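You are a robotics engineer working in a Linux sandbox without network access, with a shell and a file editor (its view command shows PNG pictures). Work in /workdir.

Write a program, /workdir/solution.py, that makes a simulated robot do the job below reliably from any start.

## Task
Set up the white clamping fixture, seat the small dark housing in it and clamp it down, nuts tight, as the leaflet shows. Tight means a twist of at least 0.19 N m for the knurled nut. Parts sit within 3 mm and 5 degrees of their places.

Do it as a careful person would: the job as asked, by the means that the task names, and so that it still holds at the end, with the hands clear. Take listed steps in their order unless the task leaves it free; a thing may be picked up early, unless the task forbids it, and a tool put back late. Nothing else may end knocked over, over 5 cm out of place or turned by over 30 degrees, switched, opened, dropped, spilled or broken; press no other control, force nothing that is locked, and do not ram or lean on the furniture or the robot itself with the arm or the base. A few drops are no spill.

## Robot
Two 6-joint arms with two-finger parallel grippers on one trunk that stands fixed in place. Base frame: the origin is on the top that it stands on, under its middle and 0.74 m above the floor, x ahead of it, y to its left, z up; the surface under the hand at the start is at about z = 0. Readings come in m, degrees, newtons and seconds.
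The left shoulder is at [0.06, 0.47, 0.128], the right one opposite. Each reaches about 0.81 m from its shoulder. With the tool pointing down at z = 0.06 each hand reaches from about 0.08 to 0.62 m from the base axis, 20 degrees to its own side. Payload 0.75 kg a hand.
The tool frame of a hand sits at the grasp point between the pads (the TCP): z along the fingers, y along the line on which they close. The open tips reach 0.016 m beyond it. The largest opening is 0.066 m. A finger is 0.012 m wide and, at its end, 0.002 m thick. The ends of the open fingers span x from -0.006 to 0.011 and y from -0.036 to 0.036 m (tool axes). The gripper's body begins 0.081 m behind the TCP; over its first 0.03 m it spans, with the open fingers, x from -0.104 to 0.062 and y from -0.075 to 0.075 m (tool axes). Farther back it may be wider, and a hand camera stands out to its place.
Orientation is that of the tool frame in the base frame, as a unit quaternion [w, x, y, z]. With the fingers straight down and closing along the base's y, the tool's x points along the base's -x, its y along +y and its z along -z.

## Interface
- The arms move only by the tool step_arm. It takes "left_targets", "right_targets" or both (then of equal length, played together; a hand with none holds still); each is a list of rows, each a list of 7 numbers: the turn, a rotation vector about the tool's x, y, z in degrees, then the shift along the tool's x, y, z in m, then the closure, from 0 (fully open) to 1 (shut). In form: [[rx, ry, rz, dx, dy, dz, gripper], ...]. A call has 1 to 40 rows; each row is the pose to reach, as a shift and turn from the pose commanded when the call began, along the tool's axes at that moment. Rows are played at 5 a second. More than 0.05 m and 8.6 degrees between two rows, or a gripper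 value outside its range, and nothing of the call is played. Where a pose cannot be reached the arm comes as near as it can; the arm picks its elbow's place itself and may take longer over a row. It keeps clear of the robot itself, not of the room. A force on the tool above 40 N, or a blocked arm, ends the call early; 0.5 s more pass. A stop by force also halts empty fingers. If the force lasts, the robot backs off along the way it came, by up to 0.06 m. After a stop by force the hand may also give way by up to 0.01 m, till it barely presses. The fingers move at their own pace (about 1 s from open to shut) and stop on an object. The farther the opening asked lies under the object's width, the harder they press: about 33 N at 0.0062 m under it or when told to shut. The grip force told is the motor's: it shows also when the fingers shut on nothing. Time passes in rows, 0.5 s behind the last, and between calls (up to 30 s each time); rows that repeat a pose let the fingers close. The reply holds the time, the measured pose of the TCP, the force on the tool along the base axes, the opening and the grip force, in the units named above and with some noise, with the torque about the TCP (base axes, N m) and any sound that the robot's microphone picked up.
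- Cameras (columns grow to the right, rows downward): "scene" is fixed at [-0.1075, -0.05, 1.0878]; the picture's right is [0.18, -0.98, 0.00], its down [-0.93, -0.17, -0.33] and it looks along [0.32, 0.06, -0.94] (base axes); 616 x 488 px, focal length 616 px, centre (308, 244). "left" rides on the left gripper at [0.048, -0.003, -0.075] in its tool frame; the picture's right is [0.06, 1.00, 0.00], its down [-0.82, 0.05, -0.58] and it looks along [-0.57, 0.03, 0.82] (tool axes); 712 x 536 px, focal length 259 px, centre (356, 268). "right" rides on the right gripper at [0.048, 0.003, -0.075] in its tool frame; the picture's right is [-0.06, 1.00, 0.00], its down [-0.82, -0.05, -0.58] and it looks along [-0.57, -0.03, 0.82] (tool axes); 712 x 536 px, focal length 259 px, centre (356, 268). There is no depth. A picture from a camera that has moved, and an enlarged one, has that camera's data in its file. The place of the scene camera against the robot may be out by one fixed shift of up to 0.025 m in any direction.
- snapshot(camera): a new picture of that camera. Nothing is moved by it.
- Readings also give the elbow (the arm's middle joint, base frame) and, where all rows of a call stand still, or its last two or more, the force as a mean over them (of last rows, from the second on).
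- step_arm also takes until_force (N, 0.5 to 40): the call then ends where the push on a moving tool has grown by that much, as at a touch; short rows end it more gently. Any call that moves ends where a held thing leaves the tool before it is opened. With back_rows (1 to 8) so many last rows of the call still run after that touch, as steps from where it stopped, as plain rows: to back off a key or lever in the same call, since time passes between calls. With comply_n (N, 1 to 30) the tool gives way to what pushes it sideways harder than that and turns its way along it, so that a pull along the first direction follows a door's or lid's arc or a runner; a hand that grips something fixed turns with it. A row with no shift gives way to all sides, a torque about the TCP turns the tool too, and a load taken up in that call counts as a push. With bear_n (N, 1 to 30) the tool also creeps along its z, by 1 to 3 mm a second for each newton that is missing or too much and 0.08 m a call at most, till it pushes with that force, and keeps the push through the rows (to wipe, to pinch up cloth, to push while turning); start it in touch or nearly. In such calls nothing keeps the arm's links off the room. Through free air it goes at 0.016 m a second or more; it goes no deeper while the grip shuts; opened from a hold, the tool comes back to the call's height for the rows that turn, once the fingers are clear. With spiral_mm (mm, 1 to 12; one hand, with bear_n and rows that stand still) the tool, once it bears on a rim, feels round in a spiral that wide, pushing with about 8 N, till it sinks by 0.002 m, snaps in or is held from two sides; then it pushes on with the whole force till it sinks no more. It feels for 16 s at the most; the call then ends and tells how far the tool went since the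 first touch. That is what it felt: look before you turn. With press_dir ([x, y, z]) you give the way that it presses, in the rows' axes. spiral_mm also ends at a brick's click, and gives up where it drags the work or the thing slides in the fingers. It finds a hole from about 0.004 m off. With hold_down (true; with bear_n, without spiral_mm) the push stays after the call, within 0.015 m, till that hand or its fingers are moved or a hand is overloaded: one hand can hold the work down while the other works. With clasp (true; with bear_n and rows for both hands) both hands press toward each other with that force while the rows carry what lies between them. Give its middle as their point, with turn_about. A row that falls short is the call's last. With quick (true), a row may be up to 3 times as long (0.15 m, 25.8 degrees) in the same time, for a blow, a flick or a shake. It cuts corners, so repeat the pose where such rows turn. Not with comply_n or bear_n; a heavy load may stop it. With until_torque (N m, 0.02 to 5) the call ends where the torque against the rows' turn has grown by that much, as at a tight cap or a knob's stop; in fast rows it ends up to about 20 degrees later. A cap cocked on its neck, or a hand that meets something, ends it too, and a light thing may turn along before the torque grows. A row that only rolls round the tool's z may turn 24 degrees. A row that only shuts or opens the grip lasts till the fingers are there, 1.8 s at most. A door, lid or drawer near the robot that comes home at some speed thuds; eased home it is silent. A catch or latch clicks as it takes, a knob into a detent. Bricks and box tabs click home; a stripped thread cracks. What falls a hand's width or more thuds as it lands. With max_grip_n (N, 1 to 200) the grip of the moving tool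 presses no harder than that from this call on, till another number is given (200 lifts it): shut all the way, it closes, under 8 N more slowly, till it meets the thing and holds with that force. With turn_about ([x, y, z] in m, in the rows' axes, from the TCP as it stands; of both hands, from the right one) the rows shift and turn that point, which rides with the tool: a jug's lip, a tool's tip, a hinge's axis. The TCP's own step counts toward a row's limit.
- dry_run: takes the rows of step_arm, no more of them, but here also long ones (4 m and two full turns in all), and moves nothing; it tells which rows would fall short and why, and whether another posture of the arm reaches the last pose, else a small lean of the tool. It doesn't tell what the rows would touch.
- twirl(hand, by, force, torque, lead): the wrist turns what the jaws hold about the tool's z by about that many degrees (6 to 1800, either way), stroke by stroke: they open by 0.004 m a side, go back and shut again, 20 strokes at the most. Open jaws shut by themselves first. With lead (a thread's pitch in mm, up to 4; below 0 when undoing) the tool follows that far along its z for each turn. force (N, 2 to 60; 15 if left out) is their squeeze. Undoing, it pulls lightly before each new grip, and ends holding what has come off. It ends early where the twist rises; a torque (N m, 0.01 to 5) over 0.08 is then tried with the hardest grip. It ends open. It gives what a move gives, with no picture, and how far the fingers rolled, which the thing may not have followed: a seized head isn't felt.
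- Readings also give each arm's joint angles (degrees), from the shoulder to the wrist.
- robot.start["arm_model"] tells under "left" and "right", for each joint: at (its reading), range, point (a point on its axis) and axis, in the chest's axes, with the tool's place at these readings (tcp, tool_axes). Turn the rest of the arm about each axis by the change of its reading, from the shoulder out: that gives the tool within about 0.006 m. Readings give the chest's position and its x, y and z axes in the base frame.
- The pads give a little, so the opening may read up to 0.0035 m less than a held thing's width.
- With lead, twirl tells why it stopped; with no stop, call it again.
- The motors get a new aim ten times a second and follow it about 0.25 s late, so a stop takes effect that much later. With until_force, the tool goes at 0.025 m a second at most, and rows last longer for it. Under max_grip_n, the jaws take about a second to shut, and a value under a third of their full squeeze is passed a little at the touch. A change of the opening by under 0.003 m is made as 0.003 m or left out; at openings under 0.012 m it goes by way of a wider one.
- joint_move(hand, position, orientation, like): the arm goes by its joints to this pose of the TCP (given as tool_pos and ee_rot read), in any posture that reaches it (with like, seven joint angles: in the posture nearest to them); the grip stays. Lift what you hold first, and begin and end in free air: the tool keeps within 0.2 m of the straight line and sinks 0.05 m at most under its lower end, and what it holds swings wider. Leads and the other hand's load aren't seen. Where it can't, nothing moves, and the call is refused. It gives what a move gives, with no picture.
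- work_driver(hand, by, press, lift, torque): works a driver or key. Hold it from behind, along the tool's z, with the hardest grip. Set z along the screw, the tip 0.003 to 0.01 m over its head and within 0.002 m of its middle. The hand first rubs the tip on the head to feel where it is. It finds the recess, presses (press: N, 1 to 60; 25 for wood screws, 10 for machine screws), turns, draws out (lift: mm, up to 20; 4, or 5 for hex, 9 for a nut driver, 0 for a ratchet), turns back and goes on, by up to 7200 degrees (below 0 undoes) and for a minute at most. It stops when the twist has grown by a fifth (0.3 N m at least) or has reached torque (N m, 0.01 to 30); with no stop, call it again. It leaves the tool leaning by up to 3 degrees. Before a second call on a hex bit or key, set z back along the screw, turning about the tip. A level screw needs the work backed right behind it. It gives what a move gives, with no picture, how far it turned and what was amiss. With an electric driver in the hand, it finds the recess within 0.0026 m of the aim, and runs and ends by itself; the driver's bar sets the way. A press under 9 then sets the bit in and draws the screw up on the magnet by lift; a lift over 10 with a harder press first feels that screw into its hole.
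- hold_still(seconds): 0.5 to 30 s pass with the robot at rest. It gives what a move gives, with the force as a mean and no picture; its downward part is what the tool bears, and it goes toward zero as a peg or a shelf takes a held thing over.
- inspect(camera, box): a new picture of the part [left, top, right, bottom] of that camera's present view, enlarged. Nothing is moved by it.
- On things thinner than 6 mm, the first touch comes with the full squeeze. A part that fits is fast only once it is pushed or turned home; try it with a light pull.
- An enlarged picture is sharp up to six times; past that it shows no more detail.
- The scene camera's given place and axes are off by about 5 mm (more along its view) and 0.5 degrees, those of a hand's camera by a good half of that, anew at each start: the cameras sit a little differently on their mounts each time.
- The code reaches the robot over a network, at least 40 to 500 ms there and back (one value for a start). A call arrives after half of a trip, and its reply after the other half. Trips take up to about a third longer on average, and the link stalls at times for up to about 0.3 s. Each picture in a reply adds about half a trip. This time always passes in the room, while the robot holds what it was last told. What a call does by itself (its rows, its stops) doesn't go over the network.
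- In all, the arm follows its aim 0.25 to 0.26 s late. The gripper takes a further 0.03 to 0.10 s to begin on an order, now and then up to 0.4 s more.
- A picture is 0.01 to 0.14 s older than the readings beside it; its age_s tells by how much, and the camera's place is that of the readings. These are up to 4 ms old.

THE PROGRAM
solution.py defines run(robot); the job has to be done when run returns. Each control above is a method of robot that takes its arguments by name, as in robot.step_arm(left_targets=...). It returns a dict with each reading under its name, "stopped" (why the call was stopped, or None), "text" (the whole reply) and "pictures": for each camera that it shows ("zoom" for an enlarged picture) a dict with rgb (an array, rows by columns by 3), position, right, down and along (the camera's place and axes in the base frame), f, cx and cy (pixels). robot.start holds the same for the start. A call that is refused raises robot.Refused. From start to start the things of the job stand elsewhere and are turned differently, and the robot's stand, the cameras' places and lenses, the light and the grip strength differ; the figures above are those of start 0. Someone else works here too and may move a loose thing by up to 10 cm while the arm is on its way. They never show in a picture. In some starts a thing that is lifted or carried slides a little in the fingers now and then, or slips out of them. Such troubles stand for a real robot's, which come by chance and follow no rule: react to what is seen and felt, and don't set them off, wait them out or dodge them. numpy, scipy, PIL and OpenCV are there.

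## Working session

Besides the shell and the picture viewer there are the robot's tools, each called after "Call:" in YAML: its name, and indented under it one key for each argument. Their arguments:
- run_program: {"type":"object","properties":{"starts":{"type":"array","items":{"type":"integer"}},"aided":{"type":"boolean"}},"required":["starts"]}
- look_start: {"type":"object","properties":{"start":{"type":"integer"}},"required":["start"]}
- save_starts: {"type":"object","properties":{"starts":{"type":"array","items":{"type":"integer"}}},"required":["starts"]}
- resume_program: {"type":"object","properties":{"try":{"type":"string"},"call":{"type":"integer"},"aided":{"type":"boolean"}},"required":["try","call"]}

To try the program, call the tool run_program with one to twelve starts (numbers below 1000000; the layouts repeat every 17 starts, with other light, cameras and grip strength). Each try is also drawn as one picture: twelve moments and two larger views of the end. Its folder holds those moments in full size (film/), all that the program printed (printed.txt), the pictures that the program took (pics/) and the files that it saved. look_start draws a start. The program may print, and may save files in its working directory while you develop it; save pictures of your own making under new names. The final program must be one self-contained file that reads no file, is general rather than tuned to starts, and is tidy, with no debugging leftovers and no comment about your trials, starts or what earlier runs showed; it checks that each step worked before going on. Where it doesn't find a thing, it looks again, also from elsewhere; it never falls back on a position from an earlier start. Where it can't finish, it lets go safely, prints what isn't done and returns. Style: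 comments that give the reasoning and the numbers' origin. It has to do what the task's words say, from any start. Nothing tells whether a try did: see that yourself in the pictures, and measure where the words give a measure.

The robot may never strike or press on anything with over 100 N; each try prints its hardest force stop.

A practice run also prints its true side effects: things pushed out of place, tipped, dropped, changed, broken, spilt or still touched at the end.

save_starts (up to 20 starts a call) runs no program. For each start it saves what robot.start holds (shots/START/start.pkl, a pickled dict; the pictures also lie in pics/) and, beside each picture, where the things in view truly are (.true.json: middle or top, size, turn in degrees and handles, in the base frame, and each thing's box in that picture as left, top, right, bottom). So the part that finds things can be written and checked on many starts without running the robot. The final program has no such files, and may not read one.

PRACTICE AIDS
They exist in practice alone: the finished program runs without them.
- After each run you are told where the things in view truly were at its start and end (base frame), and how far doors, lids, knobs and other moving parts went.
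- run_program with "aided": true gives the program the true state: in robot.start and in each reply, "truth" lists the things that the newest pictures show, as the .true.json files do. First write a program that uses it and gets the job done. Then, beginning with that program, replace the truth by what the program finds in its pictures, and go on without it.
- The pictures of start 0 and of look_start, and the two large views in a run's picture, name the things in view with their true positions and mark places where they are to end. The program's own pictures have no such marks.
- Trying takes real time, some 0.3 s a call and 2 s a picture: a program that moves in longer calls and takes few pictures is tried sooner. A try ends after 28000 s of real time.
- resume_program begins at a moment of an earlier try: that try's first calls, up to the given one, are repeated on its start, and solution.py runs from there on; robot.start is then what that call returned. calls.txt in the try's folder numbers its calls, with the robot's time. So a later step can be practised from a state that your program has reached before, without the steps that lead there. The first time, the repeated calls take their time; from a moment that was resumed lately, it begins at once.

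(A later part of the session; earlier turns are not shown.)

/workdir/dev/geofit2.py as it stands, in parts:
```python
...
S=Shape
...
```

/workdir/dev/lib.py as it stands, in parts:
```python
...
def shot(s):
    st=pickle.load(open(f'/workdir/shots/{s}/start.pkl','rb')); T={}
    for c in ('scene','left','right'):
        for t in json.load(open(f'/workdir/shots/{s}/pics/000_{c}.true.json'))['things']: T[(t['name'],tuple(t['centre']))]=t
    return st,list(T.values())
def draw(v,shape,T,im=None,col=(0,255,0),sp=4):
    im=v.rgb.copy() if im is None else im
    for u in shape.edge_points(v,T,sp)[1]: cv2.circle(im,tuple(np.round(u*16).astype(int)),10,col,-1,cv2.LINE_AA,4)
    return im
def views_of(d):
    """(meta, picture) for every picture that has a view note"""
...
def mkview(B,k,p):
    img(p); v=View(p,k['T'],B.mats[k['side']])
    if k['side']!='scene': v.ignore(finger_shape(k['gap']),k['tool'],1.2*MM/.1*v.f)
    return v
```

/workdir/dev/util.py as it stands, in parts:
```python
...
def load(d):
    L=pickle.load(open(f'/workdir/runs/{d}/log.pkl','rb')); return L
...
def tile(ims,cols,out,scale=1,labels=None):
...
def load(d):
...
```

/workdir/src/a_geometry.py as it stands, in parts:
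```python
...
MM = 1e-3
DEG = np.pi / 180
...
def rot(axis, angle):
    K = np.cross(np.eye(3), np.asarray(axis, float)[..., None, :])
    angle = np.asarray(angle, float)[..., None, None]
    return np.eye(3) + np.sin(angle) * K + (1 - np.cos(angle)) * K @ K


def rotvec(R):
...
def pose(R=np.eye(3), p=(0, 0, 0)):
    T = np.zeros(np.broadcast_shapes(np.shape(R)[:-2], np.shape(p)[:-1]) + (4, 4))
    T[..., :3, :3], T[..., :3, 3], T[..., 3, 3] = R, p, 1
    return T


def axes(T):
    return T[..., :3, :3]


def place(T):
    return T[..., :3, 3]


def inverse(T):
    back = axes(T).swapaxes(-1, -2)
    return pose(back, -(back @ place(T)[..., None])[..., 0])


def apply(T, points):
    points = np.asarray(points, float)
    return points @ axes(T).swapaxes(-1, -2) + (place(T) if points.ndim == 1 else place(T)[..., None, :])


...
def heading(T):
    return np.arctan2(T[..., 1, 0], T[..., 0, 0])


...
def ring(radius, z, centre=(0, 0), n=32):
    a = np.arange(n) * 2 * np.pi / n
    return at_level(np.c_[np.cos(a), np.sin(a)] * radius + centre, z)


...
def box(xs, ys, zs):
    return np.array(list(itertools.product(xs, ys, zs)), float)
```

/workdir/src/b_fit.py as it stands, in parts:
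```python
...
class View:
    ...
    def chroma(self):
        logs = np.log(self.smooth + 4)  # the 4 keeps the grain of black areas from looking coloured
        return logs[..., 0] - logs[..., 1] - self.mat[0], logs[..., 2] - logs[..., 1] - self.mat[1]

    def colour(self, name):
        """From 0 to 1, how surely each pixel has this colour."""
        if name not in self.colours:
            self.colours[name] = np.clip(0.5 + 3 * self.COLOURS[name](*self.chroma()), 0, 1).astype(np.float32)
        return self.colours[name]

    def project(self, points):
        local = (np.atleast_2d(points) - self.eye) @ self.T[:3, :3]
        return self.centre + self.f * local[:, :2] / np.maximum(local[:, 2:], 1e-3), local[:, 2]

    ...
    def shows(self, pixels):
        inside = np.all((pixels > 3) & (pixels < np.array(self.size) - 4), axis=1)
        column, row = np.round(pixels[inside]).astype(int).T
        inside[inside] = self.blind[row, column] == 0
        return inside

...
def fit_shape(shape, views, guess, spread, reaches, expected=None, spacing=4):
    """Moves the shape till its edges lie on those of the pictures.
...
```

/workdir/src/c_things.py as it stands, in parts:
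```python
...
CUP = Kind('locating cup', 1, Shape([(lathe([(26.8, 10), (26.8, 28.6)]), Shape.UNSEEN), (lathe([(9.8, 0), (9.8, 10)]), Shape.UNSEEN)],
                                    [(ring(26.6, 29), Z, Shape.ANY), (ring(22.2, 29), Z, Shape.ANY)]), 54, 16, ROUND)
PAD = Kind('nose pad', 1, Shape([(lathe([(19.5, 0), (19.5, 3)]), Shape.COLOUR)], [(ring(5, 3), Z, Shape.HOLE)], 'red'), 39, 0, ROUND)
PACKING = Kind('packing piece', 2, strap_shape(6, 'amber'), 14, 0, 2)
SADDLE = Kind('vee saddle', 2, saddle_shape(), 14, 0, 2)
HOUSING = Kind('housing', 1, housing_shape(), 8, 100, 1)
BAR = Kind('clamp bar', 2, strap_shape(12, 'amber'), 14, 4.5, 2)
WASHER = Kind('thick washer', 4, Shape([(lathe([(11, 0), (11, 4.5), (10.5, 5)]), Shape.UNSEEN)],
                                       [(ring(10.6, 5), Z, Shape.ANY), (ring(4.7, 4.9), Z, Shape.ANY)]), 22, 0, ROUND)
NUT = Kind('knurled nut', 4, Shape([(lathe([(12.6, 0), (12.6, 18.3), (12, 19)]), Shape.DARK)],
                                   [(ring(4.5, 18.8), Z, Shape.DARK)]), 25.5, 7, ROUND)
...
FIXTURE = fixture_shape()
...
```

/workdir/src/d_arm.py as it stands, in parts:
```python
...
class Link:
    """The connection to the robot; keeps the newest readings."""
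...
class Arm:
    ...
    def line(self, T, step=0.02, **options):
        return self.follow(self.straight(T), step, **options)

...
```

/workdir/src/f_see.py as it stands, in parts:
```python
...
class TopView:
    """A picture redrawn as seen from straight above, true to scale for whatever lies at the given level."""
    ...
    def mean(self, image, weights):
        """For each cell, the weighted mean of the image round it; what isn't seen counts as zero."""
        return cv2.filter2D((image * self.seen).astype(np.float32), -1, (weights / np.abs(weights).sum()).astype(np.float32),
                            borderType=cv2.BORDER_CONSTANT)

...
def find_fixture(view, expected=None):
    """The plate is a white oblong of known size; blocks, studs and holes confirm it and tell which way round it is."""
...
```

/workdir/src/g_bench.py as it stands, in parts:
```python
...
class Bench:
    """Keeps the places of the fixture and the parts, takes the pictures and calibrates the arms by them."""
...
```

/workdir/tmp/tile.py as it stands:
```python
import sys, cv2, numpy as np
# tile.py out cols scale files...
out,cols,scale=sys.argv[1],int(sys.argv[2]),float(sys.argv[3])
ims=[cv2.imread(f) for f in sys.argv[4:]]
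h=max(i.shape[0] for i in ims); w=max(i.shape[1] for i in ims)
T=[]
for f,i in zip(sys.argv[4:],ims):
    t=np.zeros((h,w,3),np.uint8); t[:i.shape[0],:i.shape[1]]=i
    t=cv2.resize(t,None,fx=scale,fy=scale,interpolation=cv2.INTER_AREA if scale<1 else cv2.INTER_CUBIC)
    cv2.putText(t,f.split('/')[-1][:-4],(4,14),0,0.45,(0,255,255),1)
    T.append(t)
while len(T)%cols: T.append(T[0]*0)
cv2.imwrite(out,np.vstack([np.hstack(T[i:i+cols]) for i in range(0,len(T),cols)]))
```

Call:
run_program:
  starts: [0,2,5,8,10,11,12,13]

```text
start 0: the program ran to its end; ended at 80 s after 36 calls; force stops 0; side effects: none; picture: runs/010_start0/film.png
truly, at the start (base frame, m): locating cup middle [0.271, 0.327, 0.015], turned 95.0 degrees; nose pad middle [0.4, 0.095, 0.024], turned -90.0 degrees; small axle housing middle [0.309, -0.322, 0.068], turned 0.0 degrees; brass packing piece middle [0.189, -0.07, 0.003], turned -98.0 degrees; vee saddle middle [0.077, 0.241, 0.012], turned 179.0 degrees; clamp bar middle [0.449, -0.327, 0.006], turned 39.0 degrees; brass packing piece middle [0.273, 0.108, 0.008], turned -107.0 degrees; vee saddle middle [0.184, 0.217, 0.012], turned 9.0 degrees; clamp bar middle [0.122, -0.142, 0.006], turned -57.0 degrees; thick washer middle [0.066, -0.043, 0.003], turned -148.0 degrees; thick washer middle [0.167, 0.138, 0.003], turned -97.0 degrees; thick washer middle [0.226, -0.017, 0.003], turned -70.0 degrees; thick washer middle [0.129, 0.008, 0.003], turned -179.0 degrees; knurled nut middle [0.409, -0.057, 0.01], turned 175.0 degrees; knurled nut middle [0.08, 0.026, 0.01], turned -115.0 degrees; knurled nut middle [0.176, -0.374, 0.01], turned -140.0 degrees
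truly, at the end (base frame, m): locating cup middle [0.271, 0.327, 0.015], turned 95.0 degrees; nose pad middle [0.4, 0.095, 0.024], turned -90.0 degrees; small axle housing middle [0.309, -0.322, 0.068], turned 0.0 degrees; brass packing piece middle [0.189, -0.07, 0.003], turned -98.0 degrees; vee saddle middle [0.077, 0.241, 0.012], turned 179.0 degrees; clamp bar middle [0.449, -0.327, 0.006], turned 39.0 degrees; brass packing piece middle [0.273, 0.108, 0.008], turned -107.0 degrees; vee saddle middle [0.184, 0.217, 0.012], turned 9.0 degrees; clamp bar middle [0.122, -0.142, 0.006], turned -57.0 degrees; thick washer middle [0.066, -0.043, 0.003], turned -148.0 degrees; thick washer middle [0.167, 0.138, 0.003], turned -97.0 degrees; thick washer middle [0.226, -0.017, 0.003], turned -70.0 degrees; thick washer middle [0.129, 0.008, 0.003], turned -179.0 degrees; knurled nut middle [0.409, -0.057, 0.01], turned 175.0 degrees; knurled nut middle [0.08, 0.026, 0.01], turned -115.0 degrees; knurled nut middle [0.176, -0.374, 0.01], turned -140.0 degrees
scene 0.8
0.87/477/20.7 skip 0.88/467/4.2 skip 0.89/522/0.7 skip
0.75/514/17.9 0.81/579/0.9 0.88/548/0.6 0.92/523/0.6 0.79/585/0.8 0.85/423/0.3
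[ 0.3188 -0.1647  0.    ] -0.8

start 2: the program ran to its end; ended at 76 s after 36 calls; force stops 0; side effects: none; picture: runs/010_start2/film.png
truly, at the start (base frame, m): locating cup middle [0.206, -0.048, 0.015], turned -134.0 degrees; nose pad middle [0.45, 0.095, 0.024], turned -90.0 degrees; small axle housing middle [0.359, -0.322, 0.068], turned 0.0 degrees; brass packing piece middle [0.374, 0.005, 0.007], turned -80.0 degrees; vee saddle middle [0.1, 0.056, 0.012], turned -26.0 degrees; clamp bar middle [0.171, -0.312, 0.006], turned -151.0 degrees; brass packing piece middle [0.372, 0.083, 0.01], turned -91.0 degrees; vee saddle middle [0.346, 0.195, 0.012], turned 172.0 degrees; clamp bar middle [0.246, -0.437, 0.006], turned -25.0 degrees; thick washer middle [0.486, 0.168, 0.003], turned 76.0 degrees; thick washer middle [0.086, -0.017, 0.003], turned -130.0 degrees; thick washer middle [0.231, -0.288, 0.003], turned -65.0 degrees; thick washer middle [0.154, 0.13, 0.003], turned 19.0 degrees; knurled nut middle [0.229, 0.201, 0.01], turned -18.0 degrees; knurled nut middle [0.257, -0.119, 0.01], turned 177.0 degrees; knurled nut middle [0.272, 0.124, 0.01], turned -98.0 degrees
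truly, at the end (base frame, m): locating cup middle [0.206, -0.048, 0.015], turned -134.0 degrees; nose pad middle [0.45, 0.095, 0.024], turned -90.0 degrees; small axle housing middle [0.359, -0.322, 0.068], turned 0.0 degrees; brass packing piece middle [0.374, 0.005, 0.007], turned -80.0 degrees; vee saddle middle [0.1, 0.056, 0.012], turned -26.0 degrees; clamp bar middle [0.171, -0.312, 0.006], turned -151.0 degrees; brass packing piece middle [0.372, 0.083, 0.01], turned -91.0 degrees; vee saddle middle [0.346, 0.195, 0.012], turned 172.0 degrees; clamp bar middle [0.246, -0.437, 0.006], turned -25.0 degrees; thick washer middle [0.486, 0.168, 0.003], turned 76.0 degrees; thick washer middle [0.086, -0.017, 0.003], turned -130.0 degrees; thick washer middle [0.231, -0.288, 0.003], turned -65.0 degrees; thick washer middle [0.154, 0.13, 0.003], turned 19.0 degrees; knurled nut middle [0.229, 0.201, 0.01], turned -18.0 degrees; knurled nut middle [0.257, -0.119, 0.01], turned 177.0 degrees; knurled nut middle [0.272, 0.124, 0.01], turned -98.0 degrees
scene 0.87
0.86/452/20.4 skip 0.89/456/0.9 skip 0.90/538/0.7 skip
0.71/492/18.0 0.79/575/0.8 0.87/553/1.0 0.88/535/1.2 0.78/605/0.7 0.80/441/0.1
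[ 0.3679 -0.1626  0.    ] -0.29

start 5: the program ran to its end; ended at 75 s after 36 calls; force stops 0; side effects: none; picture: runs/010_start5/film.png
truly, at the start (base frame, m): locating cup middle [0.224, 0.228, 0.015], turned -108.0 degrees; nose pad middle [0.45, 0.145, 0.024], turned -90.0 degrees; small axle housing middle [0.359, -0.272, 0.068], turned 0.0 degrees; brass packing piece middle [0.352, 0.077, 0.011], turned -80.0 degrees; vee saddle middle [0.43, 0.245, 0.012], turned -89.0 degrees; clamp bar middle [0.121, -0.285, 0.006], turned -106.0 degrees; brass packing piece middle [0.345, 0.159, 0.007], turned -85.0 degrees; vee saddle middle [0.153, 0.127, 0.012], turned -139.0 degrees; clamp bar middle [0.248, -0.107, 0.006], turned -169.0 degrees; thick washer middle [0.24, 0.054, 0.003], turned 94.0 degrees; thick washer middle [0.313, 0.293, 0.003], turned 9.0 degrees; thick washer middle [0.234, -0.021, 0.003], turned 64.0 degrees; thick washer middle [0.187, 0.34, 0.003], turned 0.0 degrees; knurled nut middle [0.117, -0.175, 0.01], turned 75.0 degrees; knurled nut middle [0.476, -0.181, 0.01], turned 152.0 degrees; knurled nut middle [0.496, -0.088, 0.01], turned 42.0 degrees
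truly, at the end (base frame, m): locating cup middle [0.224, 0.228, 0.015], turned -108.0 degrees; nose pad middle [0.45, 0.145, 0.024], turned -90.0 degrees; small axle housing middle [0.359, -0.272, 0.068], turned 0.0 degrees; brass packing piece middle [0.352, 0.077, 0.011], turned -80.0 degrees; vee saddle middle [0.43, 0.245, 0.012], turned -89.0 degrees; clamp bar middle [0.121, -0.285, 0.006], turned -106.0 degrees; brass packing piece middle [0.345, 0.159, 0.007], turned -85.0 degrees; vee saddle middle [0.153, 0.127, 0.012], turned -139.0 degrees; clamp bar middle [0.248, -0.107, 0.006], turned -169.0 degrees; thick washer middle [0.24, 0.054, 0.003], turned 94.0 degrees; thick washer middle [0.313, 0.293, 0.003], turned 9.0 degrees; thick washer middle [0.234, -0.021, 0.003], turned 64.0 degrees; thick washer middle [0.187, 0.34, 0.003], turned 0.0 degrees; knurled nut middle [0.117, -0.175, 0.01], turned 75.0 degrees; knurled nut middle [0.476, -0.181, 0.01], turned 152.0 degrees; knurled nut middle [0.496, -0.088, 0.01], turned 42.0 degrees
scene 0.82
0.87/454/29.2 skip 0.89/484/1.9 skip 0.88/522/1.3 skip
0.73/531/8.0 0.84/568/2.2 0.87/550/2.1 0.91/524/2.4 0.80/589/1.3 0.82/432/1.4
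[ 0.3726 -0.1135  0.    ] -0.06

start 8: the program ran to its end; ended at 85 s after 36 calls; force stops 0; side effects: none; picture: runs/010_start8/film.png
truly, at the start (base frame, m): locating cup middle [0.478, -0.053, 0.015], turned -18.0 degrees; nose pad middle [0.45, 0.095, 0.024], turned -90.0 degrees; small axle housing middle [0.359, -0.322, 0.068], turned 0.0 degrees; brass packing piece middle [0.227, 0.014, 0.003], turned -83.0 degrees; vee saddle middle [0.389, 0.166, 0.012], turned 81.0 degrees; clamp bar middle [0.22, -0.309, 0.006], turned -168.0 degrees; brass packing piece middle [0.35, 0.002, 0.007], turned -95.0 degrees; vee saddle middle [0.289, 0.35, 0.012], turned 179.0 degrees; clamp bar middle [0.136, -0.168, 0.006], turned 141.0 degrees; thick washer middle [0.259, -0.143, 0.003], turned -168.0 degrees; thick washer middle [0.275, 0.083, 0.003], turned -81.0 degrees; thick washer middle [0.503, -0.146, 0.003], turned -97.0 degrees; thick washer middle [0.29, 0.235, 0.003], turned 41.0 degrees; knurled nut middle [0.267, 0.17, 0.01], turned 127.0 degrees; knurled nut middle [0.481, -0.233, 0.01], turned -43.0 degrees; knurled nut middle [0.208, -0.122, 0.01], turned 149.0 degrees
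truly, at the end (base frame, m): locating cup middle [0.478, -0.053, 0.015], turned -18.0 degrees; nose pad middle [0.45, 0.095, 0.024], turned -90.0 degrees; small axle housing middle [0.359, -0.322, 0.068], turned 0.0 degrees; brass packing piece middle [0.227, 0.014, 0.003], turned -83.0 degrees; vee saddle middle [0.389, 0.166, 0.012], turned 81.0 degrees; clamp bar middle [0.22, -0.309, 0.006], turned -168.0 degrees; brass packing piece middle [0.35, 0.002, 0.007], turned -95.0 degrees; vee saddle middle [0.289, 0.35, 0.012], turned 179.0 degrees; clamp bar middle [0.136, -0.168, 0.006], turned 141.0 degrees; thick washer middle [0.259, -0.143, 0.003], turned -168.0 degrees; thick washer middle [0.275, 0.083, 0.003], turned -81.0 degrees; thick washer middle [0.503, -0.146, 0.003], turned -97.0 degrees; thick washer middle [0.29, 0.235, 0.003], turned 41.0 degrees; knurled nut middle [0.267, 0.17, 0.01], turned 127.0 degrees; knurled nut middle [0.481, -0.233, 0.01], turned -43.0 degrees; knurled nut middle [0.208, -0.122, 0.01], turned 149.0 degrees
scene 0.89
0.85/498/35.2 skip 0.91/456/3.6 skip 0.90/525/1.7 skip
0.76/504/29.3 0.85/563/0.4 0.91/539/0.7 0.91/527/1.0 0.80/591/0.4 0.84/439/0.5
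[ 0.3769 -0.1575  0.    ] 0.22

start 10: the program ran to its end; ended at 85 s after 37 calls; force stops 0; side effects: none; picture: runs/010_start10/film.png
truly, at the start (base frame, m): locating cup middle [0.063, -0.165, 0.015], turned -72.0 degrees; nose pad middle [0.45, -0.005, 0.024], turned -90.0 degrees; small axle housing middle [0.359, -0.422, 0.068], turned 0.0 degrees; brass packing piece middle [0.248, -0.055, 0.003], turned -72.0 degrees; vee saddle middle [0.209, -0.159, 0.012], turned -2.0 degrees; clamp bar middle [0.226, -0.527, 0.006], turned -135.0 degrees; brass packing piece middle [0.298, 0.012, 0.003], turned -82.0 degrees; vee saddle middle [0.468, -0.16, 0.012], turned 12.0 degrees; clamp bar middle [0.474, -0.309, 0.006], turned 49.0 degrees; thick washer middle [0.379, 0.067, 0.003], turned 87.0 degrees; thick washer middle [0.218, 0.046, 0.003], turned -20.0 degrees; thick washer middle [0.334, 0.098, 0.003], turned 127.0 degrees; thick washer middle [0.164, -0.282, 0.003], turned 20.0 degrees; knurled nut middle [0.139, 0.055, 0.01], turned 52.0 degrees; knurled nut middle [0.162, -0.107, 0.01], turned 11.0 degrees; knurled nut middle [0.243, -0.242, 0.01], turned -51.0 degrees
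truly, at the end (base frame, m): locating cup middle [0.063, -0.165, 0.015], turned -72.0 degrees; nose pad middle [0.45, -0.005, 0.024], turned -90.0 degrees; small axle housing middle [0.359, -0.422, 0.068], turned 0.0 degrees; brass packing piece middle [0.248, -0.055, 0.003], turned -72.0 degrees; vee saddle middle [0.209, -0.159, 0.012], turned -2.0 degrees; clamp bar middle [0.226, -0.527, 0.006], turned -135.0 degrees; brass packing piece middle [0.298, 0.012, 0.003], turned -82.0 degrees; vee saddle middle [0.468, -0.16, 0.012], turned 12.0 degrees; clamp bar middle [0.474, -0.309, 0.006], turned 49.0 degrees; thick washer middle [0.379, 0.067, 0.003], turned 87.0 degrees; thick washer middle [0.218, 0.046, 0.003], turned -20.0 degrees; thick washer middle [0.334, 0.098, 0.003], turned 127.0 degrees; thick washer middle [0.164, -0.282, 0.003], turned 20.0 degrees; knurled nut middle [0.139, 0.055, 0.01], turned 52.0 degrees; knurled nut middle [0.162, -0.107, 0.01], turned 11.0 degrees; knurled nut middle [0.243, -0.242, 0.01], turned -51.0 degrees
stop stopped in row 12 (left hand): the arm was blocked (hand on something outside); the commanded pose is now the measured one
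scene 0.82
0.91/422/19.1 skip 0.92/388/2.2 skip 0.91/488/0.7 skip
stop stopped in row 40 (left hand): the arm was blocked (hand on something outside); the commanded pose is now the measured one
0.69/510/29.5 0.80/535/0.7 0.87/539/1.2 0.85/520/0.2 0.78/581/1.0 0.80/429/0.3
[ 0.3647 -0.2678  0.    ] -0.86

start 11: the program ran to its end; ended at 75 s after 34 calls; force stops 0; side effects: none; picture: runs/010_start11/film.png
truly, at the start (base frame, m): locating cup middle [0.33, 0.33, 0.015], turned 72.0 degrees; nose pad middle [0.45, 0.195, 0.024], turned -90.0 degrees; small axle housing middle [0.409, -0.304, 0.06], turned 8.0 degrees; brass packing piece middle [0.278, 0.119, 0.003], turned -99.0 degrees; vee saddle middle [0.14, 0.037, 0.012], turned 68.0 degrees; clamp bar middle [0.271, -0.344, 0.006], turned -157.0 degrees; brass packing piece middle [0.312, 0.2, 0.007], turned -61.0 degrees; vee saddle middle [0.021, 0.116, 0.012], turned 120.0 degrees; clamp bar middle [0.177, -0.14, 0.006], turned -95.0 degrees; thick washer middle [0.069, 0.048, 0.003], turned 52.0 degrees; thick washer middle [0.067, 0.266, 0.003], turned -17.0 degrees; thick washer middle [0.144, 0.087, 0.003], turned -72.0 degrees; thick washer middle [0.196, -0.085, 0.003], turned 146.0 degrees; knurled nut middle [0.236, -0.229, 0.01], turned 149.0 degrees; knurled nut middle [0.163, -0.295, 0.01], turned 171.0 degrees; knurled nut middle [0.248, 0.053, 0.01], turned 178.0 degrees
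truly, at the end (base frame, m): locating cup middle [0.33, 0.33, 0.015], turned 72.0 degrees; nose pad middle [0.45, 0.195, 0.024], turned -90.0 degrees; small axle housing middle [0.409, -0.304, 0.06], turned 8.0 degrees; brass packing piece middle [0.278, 0.119, 0.003], turned -99.0 degrees; vee saddle middle [0.14, 0.037, 0.012], turned 68.0 degrees; clamp bar middle [0.271, -0.344, 0.006], turned -157.0 degrees; brass packing piece middle [0.312, 0.2, 0.007], turned -61.0 degrees; vee saddle middle [0.021, 0.116, 0.012], turned 120.0 degrees; clamp bar middle [0.177, -0.14, 0.006], turned -95.0 degrees; thick washer middle [0.069, 0.048, 0.003], turned 52.0 degrees; thick washer middle [0.067, 0.266, 0.003], turned -17.0 degrees; thick washer middle [0.144, 0.087, 0.003], turned -72.0 degrees; thick washer middle [0.196, -0.085, 0.003], turned 146.0 degrees; knurled nut middle [0.236, -0.229, 0.01], turned 149.0 degrees; knurled nut middle [0.163, -0.295, 0.01], turned 171.0 degrees; knurled nut middle [0.248, 0.053, 0.01], turned 178.0 degrees
scene 0.95
0.94/465/33.2 skip 0.93/501/5.1 skip 0.91/513/1.7 skip
0.91/475/26.7 0.93/576/1.0 0.93/547/1.7 0.91/521/1.4 0.91/599/0.3 skip
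[ 0.3672 -0.0604  0.    ] 0.16

start 12: the program ran to its end; ended at 73 s after 36 calls; force stops 0; side effects: none; picture: runs/010_start12/film.png
truly, at the start (base frame, m): locating cup middle [0.455, 0.301, 0.015], turned -94.0 degrees; nose pad middle [0.45, 0.195, 0.024], turned -90.0 degrees; small axle housing middle [0.359, -0.222, 0.068], turned 0.0 degrees; brass packing piece middle [0.297, 0.111, 0.003], turned -109.0 degrees; vee saddle middle [0.172, 0.032, 0.012], turned 23.0 degrees; clamp bar middle [0.157, -0.161, 0.006], turned 30.0 degrees; brass packing piece middle [0.277, 0.18, 0.003], turned -63.0 degrees; vee saddle middle [0.292, 0.291, 0.012], turned 119.0 degrees; clamp bar middle [0.116, -0.258, 0.006], turned 135.0 degrees; thick washer middle [0.212, 0.205, 0.003], turned 91.0 degrees; thick washer middle [0.113, 0.009, 0.003], turned 128.0 degrees; thick washer middle [0.15, 0.31, 0.003], turned 157.0 degrees; thick washer middle [0.414, 0.37, 0.003], turned 51.0 degrees; knurled nut middle [0.04, 0.203, 0.01], turned -78.0 degrees; knurled nut middle [0.238, -0.153, 0.01], turned -140.0 degrees; knurled nut middle [0.267, -0.033, 0.01], turned 12.0 degrees
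truly, at the end (base frame, m): locating cup middle [0.455, 0.301, 0.015], turned -94.0 degrees; nose pad middle [0.45, 0.195, 0.024], turned -90.0 degrees; small axle housing middle [0.359, -0.222, 0.068], turned 0.0 degrees; brass packing piece middle [0.297, 0.111, 0.003], turned -109.0 degrees; vee saddle middle [0.172, 0.032, 0.012], turned 23.0 degrees; clamp bar middle [0.157, -0.161, 0.006], turned 30.0 degrees; brass packing piece middle [0.277, 0.18, 0.003], turned -63.0 degrees; vee saddle middle [0.292, 0.291, 0.012], turned 119.0 degrees; clamp bar middle [0.116, -0.258, 0.006], turned 135.0 degrees; thick washer middle [0.212, 0.205, 0.003], turned 91.0 degrees; thick washer middle [0.113, 0.009, 0.003], turned 128.0 degrees; thick washer middle [0.15, 0.31, 0.003], turned 157.0 degrees; thick washer middle [0.414, 0.37, 0.003], turned 51.0 degrees; knurled nut middle [0.04, 0.203, 0.01], turned -78.0 degrees; knurled nut middle [0.238, -0.153, 0.01], turned -140.0 degrees; knurled nut middle [0.267, -0.033, 0.01], turned 12.0 degrees
scene 0.77
0.83/535/36.3 0.82/542/2.1 0.92/519/1.9 skip 0.87/513/1.0 skip
0.74/538/27.2 0.82/550/1.0 0.88/520/0.2 0.92/506/1.1 0.82/582/1.3 skip
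[ 0.3697 -0.0659  0.    ] -0.7

start 13: the program ran to its end; ended at 73 s after 36 calls; force stops 0; side effects: none; picture: runs/010_start13/film.png
truly, at the start (base frame, m): locating cup middle [0.153, 0.169, 0.015], turned -116.0 degrees; nose pad middle [0.45, 0.295, 0.024], turned -90.0 degrees; small axle housing middle [0.367, -0.203, 0.06], turned 11.0 degrees; brass packing piece middle [0.353, 0.22, 0.011], turned -76.0 degrees; vee saddle middle [0.207, 0.432, 0.012], turned -80.0 degrees; clamp bar middle [0.193, -0.164, 0.006], turned 122.0 degrees; brass packing piece middle [0.294, 0.32, 0.003], turned -108.0 degrees; vee saddle middle [0.332, 0.405, 0.012], turned 58.0 degrees; clamp bar middle [0.221, 0.027, 0.006], turned -147.0 degrees; thick washer middle [0.238, 0.161, 0.003], turned -63.0 degrees; thick washer middle [0.067, 0.215, 0.003], turned -99.0 degrees; thick washer middle [0.07, 0.318, 0.003], turned -143.0 degrees; thick washer middle [0.235, 0.113, 0.003], turned 142.0 degrees; knurled nut middle [0.395, 0.322, 0.01], turned -87.0 degrees; knurled nut middle [0.142, 0.077, 0.01], turned -81.0 degrees; knurled nut middle [0.479, 0.098, 0.01], turned -132.0 degrees
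truly, at the end (base frame, m): locating cup middle [0.153, 0.169, 0.015], turned -116.0 degrees; nose pad middle [0.45, 0.295, 0.024], turned -90.0 degrees; small axle housing middle [0.367, -0.203, 0.06], turned 11.0 degrees; brass packing piece middle [0.353, 0.22, 0.011], turned -76.0 degrees; vee saddle middle [0.207, 0.432, 0.012], turned -80.0 degrees; clamp bar middle [0.193, -0.164, 0.006], turned 122.0 degrees; brass packing piece middle [0.294, 0.32, 0.003], turned -108.0 degrees; vee saddle middle [0.332, 0.405, 0.012], turned 58.0 degrees; clamp bar middle [0.221, 0.027, 0.006], turned -147.0 degrees; thick washer middle [0.238, 0.161, 0.003], turned -63.0 degrees; thick washer middle [0.067, 0.215, 0.003], turned -99.0 degrees; thick washer middle [0.07, 0.318, 0.003], turned -143.0 degrees; thick washer middle [0.235, 0.113, 0.003], turned 142.0 degrees; knurled nut middle [0.395, 0.322, 0.01], turned -87.0 degrees; knurled nut middle [0.142, 0.077, 0.01], turned -81.0 degrees; knurled nut middle [0.479, 0.098, 0.01], turned -132.0 degrees
scene 0.92
0.92/547/27.8 0.89/551/2.3 0.92/552/0.2 0.92/488/1.6 0.87/556/0.6 skip
0.91/504/7.6 0.89/565/1.2 0.92/503/1.2 skip 0.90/552/0.6 skip
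[0.3738 0.0385 0.    ] -0.02
```

```bash
cd /workdir && ls runs/010_start10/film runs/010_start10/pics | tr '\n' ' '; python tmp/tile.py tmp/a.png 3 0.7 runs/010_start10/film/0[0-1]*.png runs/010_start10/pics/000_left.png $(ls runs/010_start10/pics/*_zoom.png | head -1) $(ls runs/010_start10/pics/*_scene.png | tail -1) $(ls runs/010_start10/pics/*_left.png | tail -1)
```

```text
runs/010_start10/film: 00_0s.png 01_6s.png 02_12s.png 03_17s.png 04_27s.png 05_33s.png 06_48s.png 07_57s.png 08_62s.png 09_70s.png 10_85s.png 11_85s.png  runs/010_start10/pics: 000_left.json 000_left.png 000_right.json 000_right.png 000_scene.json 000_scene.png 006_zoom.json 006_zoom.png 007_zoom.json 007_zoom.png 009_scene.json 009_scene.png 010_zoom.json 010_zoom.png 011_zoom.json 011_zoom.png 012_zoom.json 012_zoom.png 013_zoom.json 013_zoom.png 014_zoom.json 014_zoom.png 015_zoom.json 015_zoom.png 017_zoom.json 017_zoom.png 018_zoom.json 018_zoom.png 019_zoom.json 019_zoom.png 023_left.json 023_left.png 026_left.json 026_left.png 029_left.json 029_left.png 033_right.json 033_right.png 036_right.json 036_right.png 038_right.json 038_right.png 041_right.json 041_right.png 044_right.json 044_right.png 047_right.json 047_right.png 
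```

View /workdir/runs/010_start10/film.png

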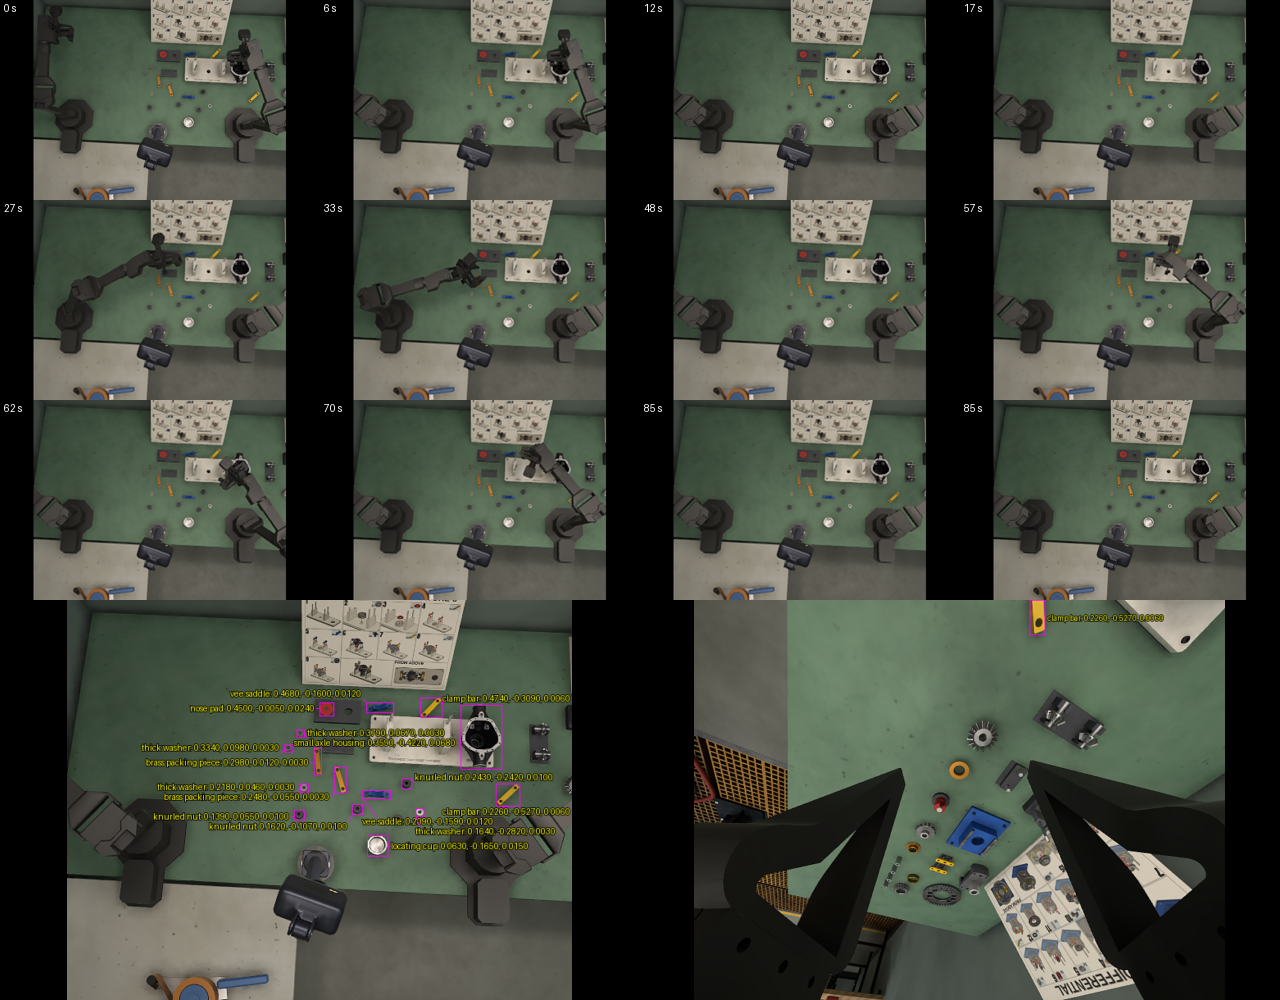

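```bash
cd /workdir && cat > dev/t5.py <<'E'
from lib import *
ims=[]
TopView.BENCH=np.array([(-.2,-1.1),(.9,1.1)])
for s,F in ((10,(.37,-.262)),(13,(.37,.038)),(0,(.32,-.162)),(8,(.37,-.162))):
    L,st,V=views_of(f'010_start{s}'); B=Bench(Link(types.SimpleNamespace(start=st)))
    v=mkview(B,*V[2]); f=find_fixture(v); v.T=pose(p=[*F,0])@inverse(f.T)@v.T
    X_,Y_=np.meshgrid(F[0]+np.arange(450,-450,-2)*MM,F[1]+np.arange(1100,-700,-2)*MM,indexing='ij')
    px,_=v.project(np.c_[X_.ravel(),Y_.ravel(),0*X_.ravel()]); im=cv2.remap(v.rgb,px.reshape(*X_.shape,2).astype(np.float32),None,1)
    for k in range(0,900,50): cv2.line(im,(k,0),(k,450),(255,255,0) if k==550 else (90,90,90),1)
    for k in range(25,450,50): cv2.line(im,(0,k),(900,k),(255,255,0) if k==225 else (90,90,90),1)
    ims.append(im)
tile(ims,2,'tmp/a.png',.85)
E
python dev/t5.py
```

```text
(no output)
```

View /workdir/tmp/a.png

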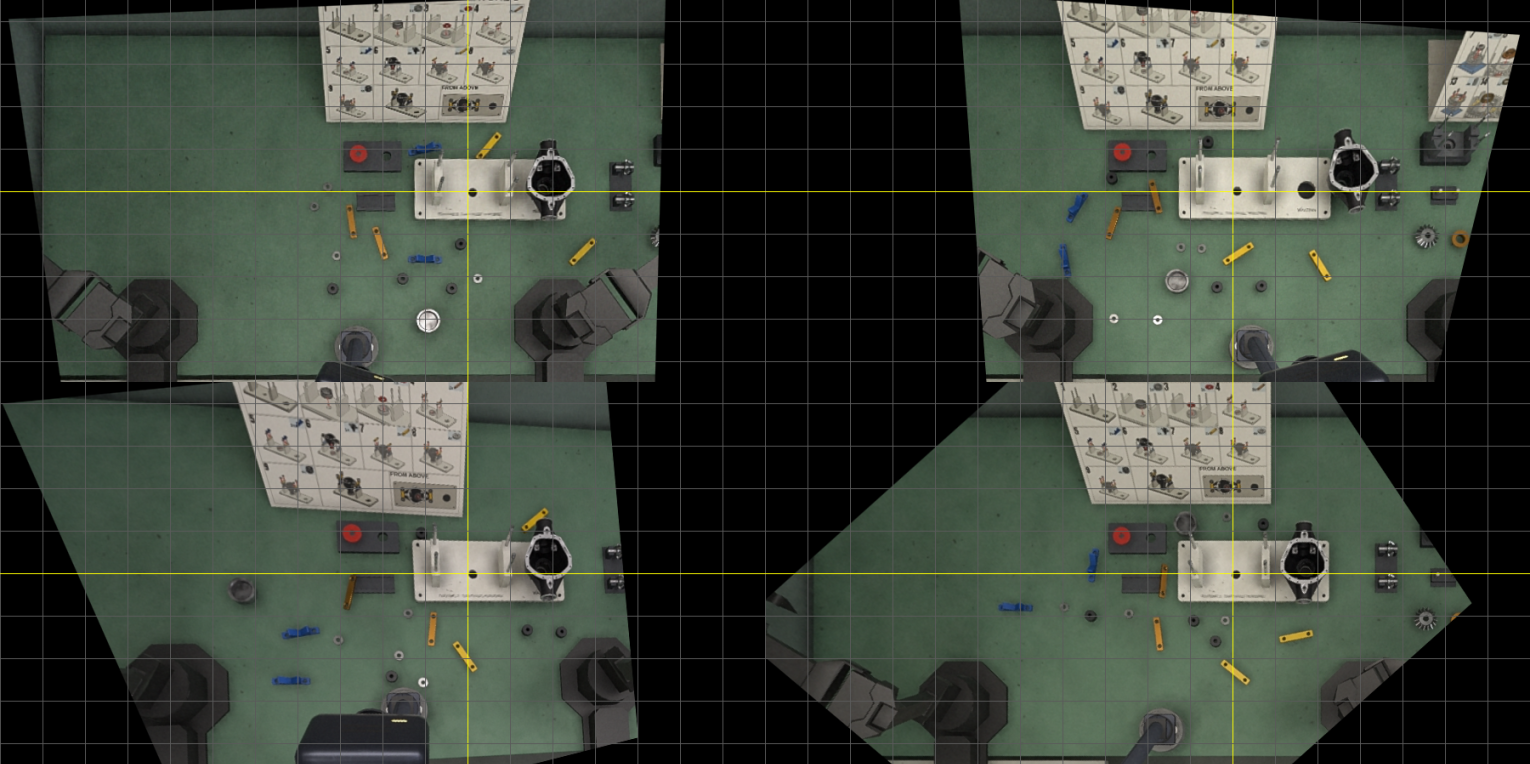

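```bash
cd /workdir && cat > dev/t6.py <<'E'
from geofit2 import *
def make(G):
    g=types.SimpleNamespace(**G); s,c=np.sin(g.lean*DEG),np.cos(g.lean*DEG)
    return S([(np.array([(t+h*s,y,g.z+h*c) for t in (0,2) for h in (0,g.h) for y in (-g.w,g.w)]),S.BRIGHT)])
G=dict(lean=27,w=212,h=300,z=0); ims=[]
for s in (0,2,5,8,10,11,12,13):
    L,st,V=views_of(f'010_start{s}'); B=Bench(Link(types.SimpleNamespace(start=st)))
    F=np.array([t for t in shot(s)[1] if t['name']=='nose pad'][0]['centre'])+[-.08,-.257,-.024]
    vs=[mkview(B,*V[2])]+[mkview(B,*x) for x in V[12:]]
    keep=[]
    for i,v in enumerate(vs):
        f=find_fixture(v,pose(p=F)); v.T=pose(p=F)@inverse(f.T)@v.T
        if f.support>.7: keep.append(v)
    f=max((fit_shape(make(G),keep[:1],pose(p=F+[.155,y,0]),[.001,.001,.1,.02,.05,.001],(24,16,12,8,5,3)) for y in np.arange(.06,.3,.03)),key=lambda f:f.support)
    f2=fit_shape(make(G),keep,f.T,[.05,.05,.1,.02,.05,.01],(16,12,8,5,3,2))
    print(s,round(f.support,2),((place(f.T)-F)/MM).round(),round(heading(f.T)/DEG,1),'|',round(f2.support,2),((place(f2.T)-F)/MM).round(),(rotvec(axes(f2.T))/DEG).round(1))
    if s in (0,13): ims+=[draw(keep[0],make(G),f.T),draw(keep[2],make(G),f.T)]
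tile(ims,2,'tmp/a.png',.7)
E
python dev/t6.py
```

```text
0 0.79 [143. 219.  -0.] -1.6 | 0.96 [140. 219.   5.] [-0.2  2.9 -1.9]
2 0.83 [123.  75.  -1.] -0.1 | 0.86 [120.  76.   5.] [-0.   2.6 -0.2]
5 0.71 [171. 122.  -0.] -1.3 | 0.94 [162. 123.   5.] [-0.1  2.8 -0.1]
8 0.92 [174. 122.  -0.] 0.0 | 0.94 [163. 123.   5.] [-0.2  2.8 -0.2]
10 0.85 [165. 119.  -0.] 0.0 | 0.84 [162. 123.   5.] [-0.1  2.9 -0.1]
11 0.95 [150. 150.   0.] 5.5 | 0.95 [139. 153.   5.] [-0.3  2.9  5.4]
12 0.74 [126.  78.  -0.] -0.2 | 0.87 [123.  81.   6.] [ 0.   2.9 -0.1]
13 0.93 [147. 138.  -1.] -0.1 | 0.89 [143. 140.   5.] [-0.   2.8 -0. ]
```

View /workdir/tmp/a.png

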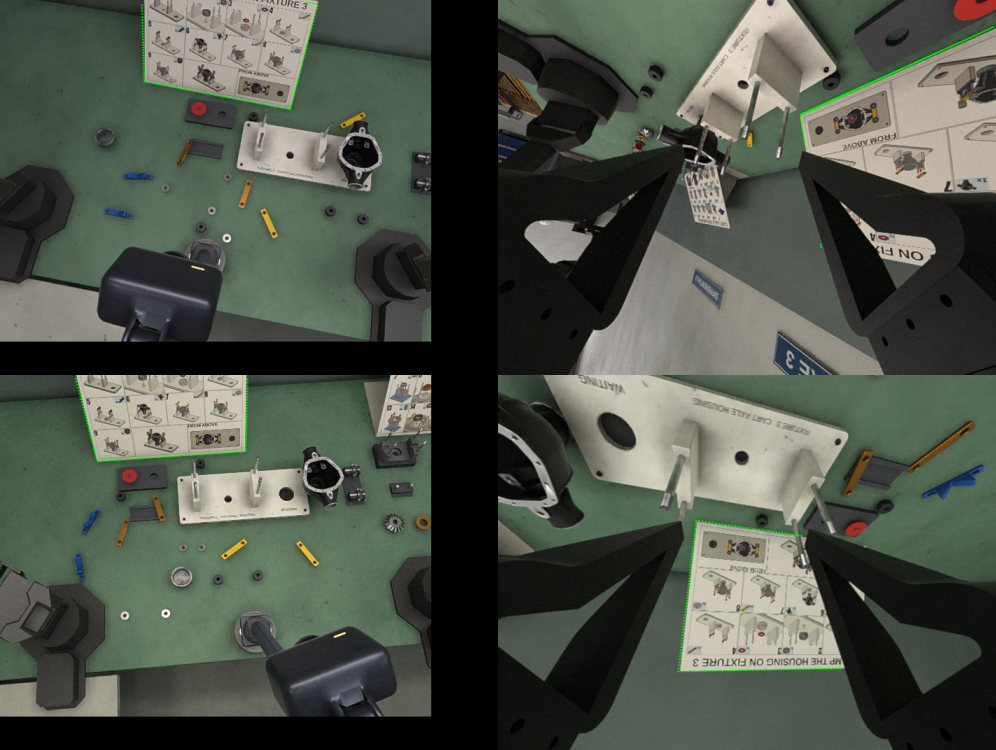

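```bash
cd /workdir && cat >> dev/lib.py <<'E'
TRUTH={'locating cup':CUP,'nose pad':PAD,'small axle housing':HOUSING,'brass packing piece':PACKING,'vee saddle':SADDLE,'clamp bar':BAR,'thick washer':WASHER,'knurled nut':NUT}
def true_pose(t):
    k=TRUTH[t['name']]; yaw=t['yaw']+(90 if k in (PACKING,SADDLE,BAR) else 0)
    return pose(rot(Z,yaw*DEG),np.array(t['centre'])-[0,0,k.height/2])
def anchored(run,s):
    """views of a stage-1 run with cameras anchored at the true fixture"""
    import os
    c=f'/workdir/tmp/anch_{run}_{s}.pkl'
    L,st,V=views_of(f'{run}_start{s}'); B=Bench(Link(types.SimpleNamespace(start=st))); tr=shot(s%17)[1]
    F=pose(p=np.array([t for t in tr if t['name']=='nose pad'][0]['centre'])*[1,1,0]+[-.08,-.257,0]); B.fixture=F
    vs=[mkview(B,*x) for x in V[2:]]
    if os.path.exists(c): Ts=pickle.load(open(c,'rb'))
    else:
        T=F@inverse(find_fixture(vs[0],F).T)@vs[0].T
        for v in vs[:10]: v.T=T
        f=fit_shape(FIXTURE,vs[1:10],F,[.02]*6,(8,5,3,2)); T=F@inverse(f.T)@T
        Ts=[T]*10+[F@inverse(find_fixture(v,F).T)@v.T for v in vs[10:]]; pickle.dump(Ts,open(c,'wb'))
    for v,T in zip(vs,Ts): v.T=T
    return B,vs,tr
E
cat > dev/t7.py <<'E'
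from lib import *
D={}; crops={}
for s in (0,2,5,8,10,11,12,13):
    B,vs,tr=anchored('010',s)
    for iv,v in enumerate(vs[1:]):
        r,b=v.chroma(); g=v.smooth.mean(2); mg=np.median(g[v.colour('mat')>.5])
        for t in tr:
            k=TRUTH[t['name']]; T=true_pose(t)
            if k is HOUSING: continue
            pts={CUP:ring(24.4,29),PAD:ring(13,3),PACKING:box(np.arange(-20,21,4),(-2,2),[6]),BAR:box(np.arange(-20,21,4),(-2,2),[12]),SADDLE:box(np.arange(-20,21,4),(-2,2),[12]),WASHER:ring(7.7,5),NUT:ring(8.5,19)}[k]*MM
            (c,),(d,)=v.project(apply(T,[0,0,k.height]))
            if d/v.f>1.6*MM or not v.shows(v.project(apply(T,k.shape.corners))[0]).all(): continue
            f=fit_shape(k.shape,[v],T,[.002,.002,.05,.003,.003,.001],(5,3,2))
            px=v.project(apply(f.T,pts))[0].round().astype(int)
            if not v.shows(px).all(): continue
            D.setdefault(k.name,[]).append([f.support,np.median(r[px[:,1],px[:,0]]),np.median(b[px[:,1],px[:,0]]),np.median(g[px[:,1],px[:,0]])/mg,iv<9])
            w=int(max(t['size'])*.8*v.f/d); crops.setdefault(k.name,[]).append(cv2.resize(cv2.getRectSubPix(v.rgb,(2*w,2*w),tuple(c)),(64,64),interpolation=cv2.INTER_AREA))
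for n,a in D.items():
    a=np.array(a,float); g=a[a[:,0]>.5]; print(n,len(a),len(g),'support',np.percentile(a[:,0],[10,50,90]).round(2),*[f'{x} {np.percentile(g[:,i],[1,10,50,90,99]).round(2)}' for i,x in ((1,'r'),(2,'b'),(3,'grey'))])
rs=np.random.RandomState(0); ims=[]
for n,c in crops.items(): ims+=[c[i] for i in rs.choice(len(c),44 if n in ('thick washer','knurled nut') else 22)]
tile(ims,22,'tmp/a.png')
E
python dev/t7.py
```

```text
locating cup 23 23 support [0.69 0.85 1.  ] r [0.19 0.2  0.23 0.24 0.28] b [0.03 0.13 0.16 0.17 0.19] grey [0.87 0.95 1.17 1.54 2.16]
vee saddle 37 35 support [0.64 0.71 0.79] r [-0.53 -0.49 -0.37 -0.23 -0.07] b [0.64 0.71 0.78 0.82 0.83] grey [0.69 0.71 0.82 1.05 1.2 ]
nose pad 39 39 support [0.76 0.85 1.  ] r [1.35 1.39 1.47 1.49 1.52] b [-0.16 -0.03 -0.01  0.02  0.04] grey [0.87 0.93 0.97 1.07 1.17]
knurled nut 111 108 support [0.74 0.81 0.91] r [0.18 0.21 0.22 0.24 0.31] b [0.03 0.17 0.19 0.21 0.21] grey [0.51 0.54 0.67 0.93 1.14]
packing piece 66 56 support [0.44 0.7  0.96] r [0.41 0.53 0.58 0.61 0.65] b [-0.95 -0.81 -0.73 -0.66 -0.55] grey [0.47 0.6  0.92 1.45 1.89]
thick washer 106 106 support [0.85 1.   1.  ] r [0.15 0.18 0.21 0.24 0.31] b [-0.    0.13  0.15  0.21  0.25] grey [0.83 1.   1.41 2.53 3.04]
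clamp bar 55 51 support [0.56 0.96 1.  ] r [0.27 0.35 0.4  0.42 0.43] b [-1.61 -1.34 -0.94 -0.66 -0.57] grey [1.37 1.49 1.74 1.9  2.01]
```

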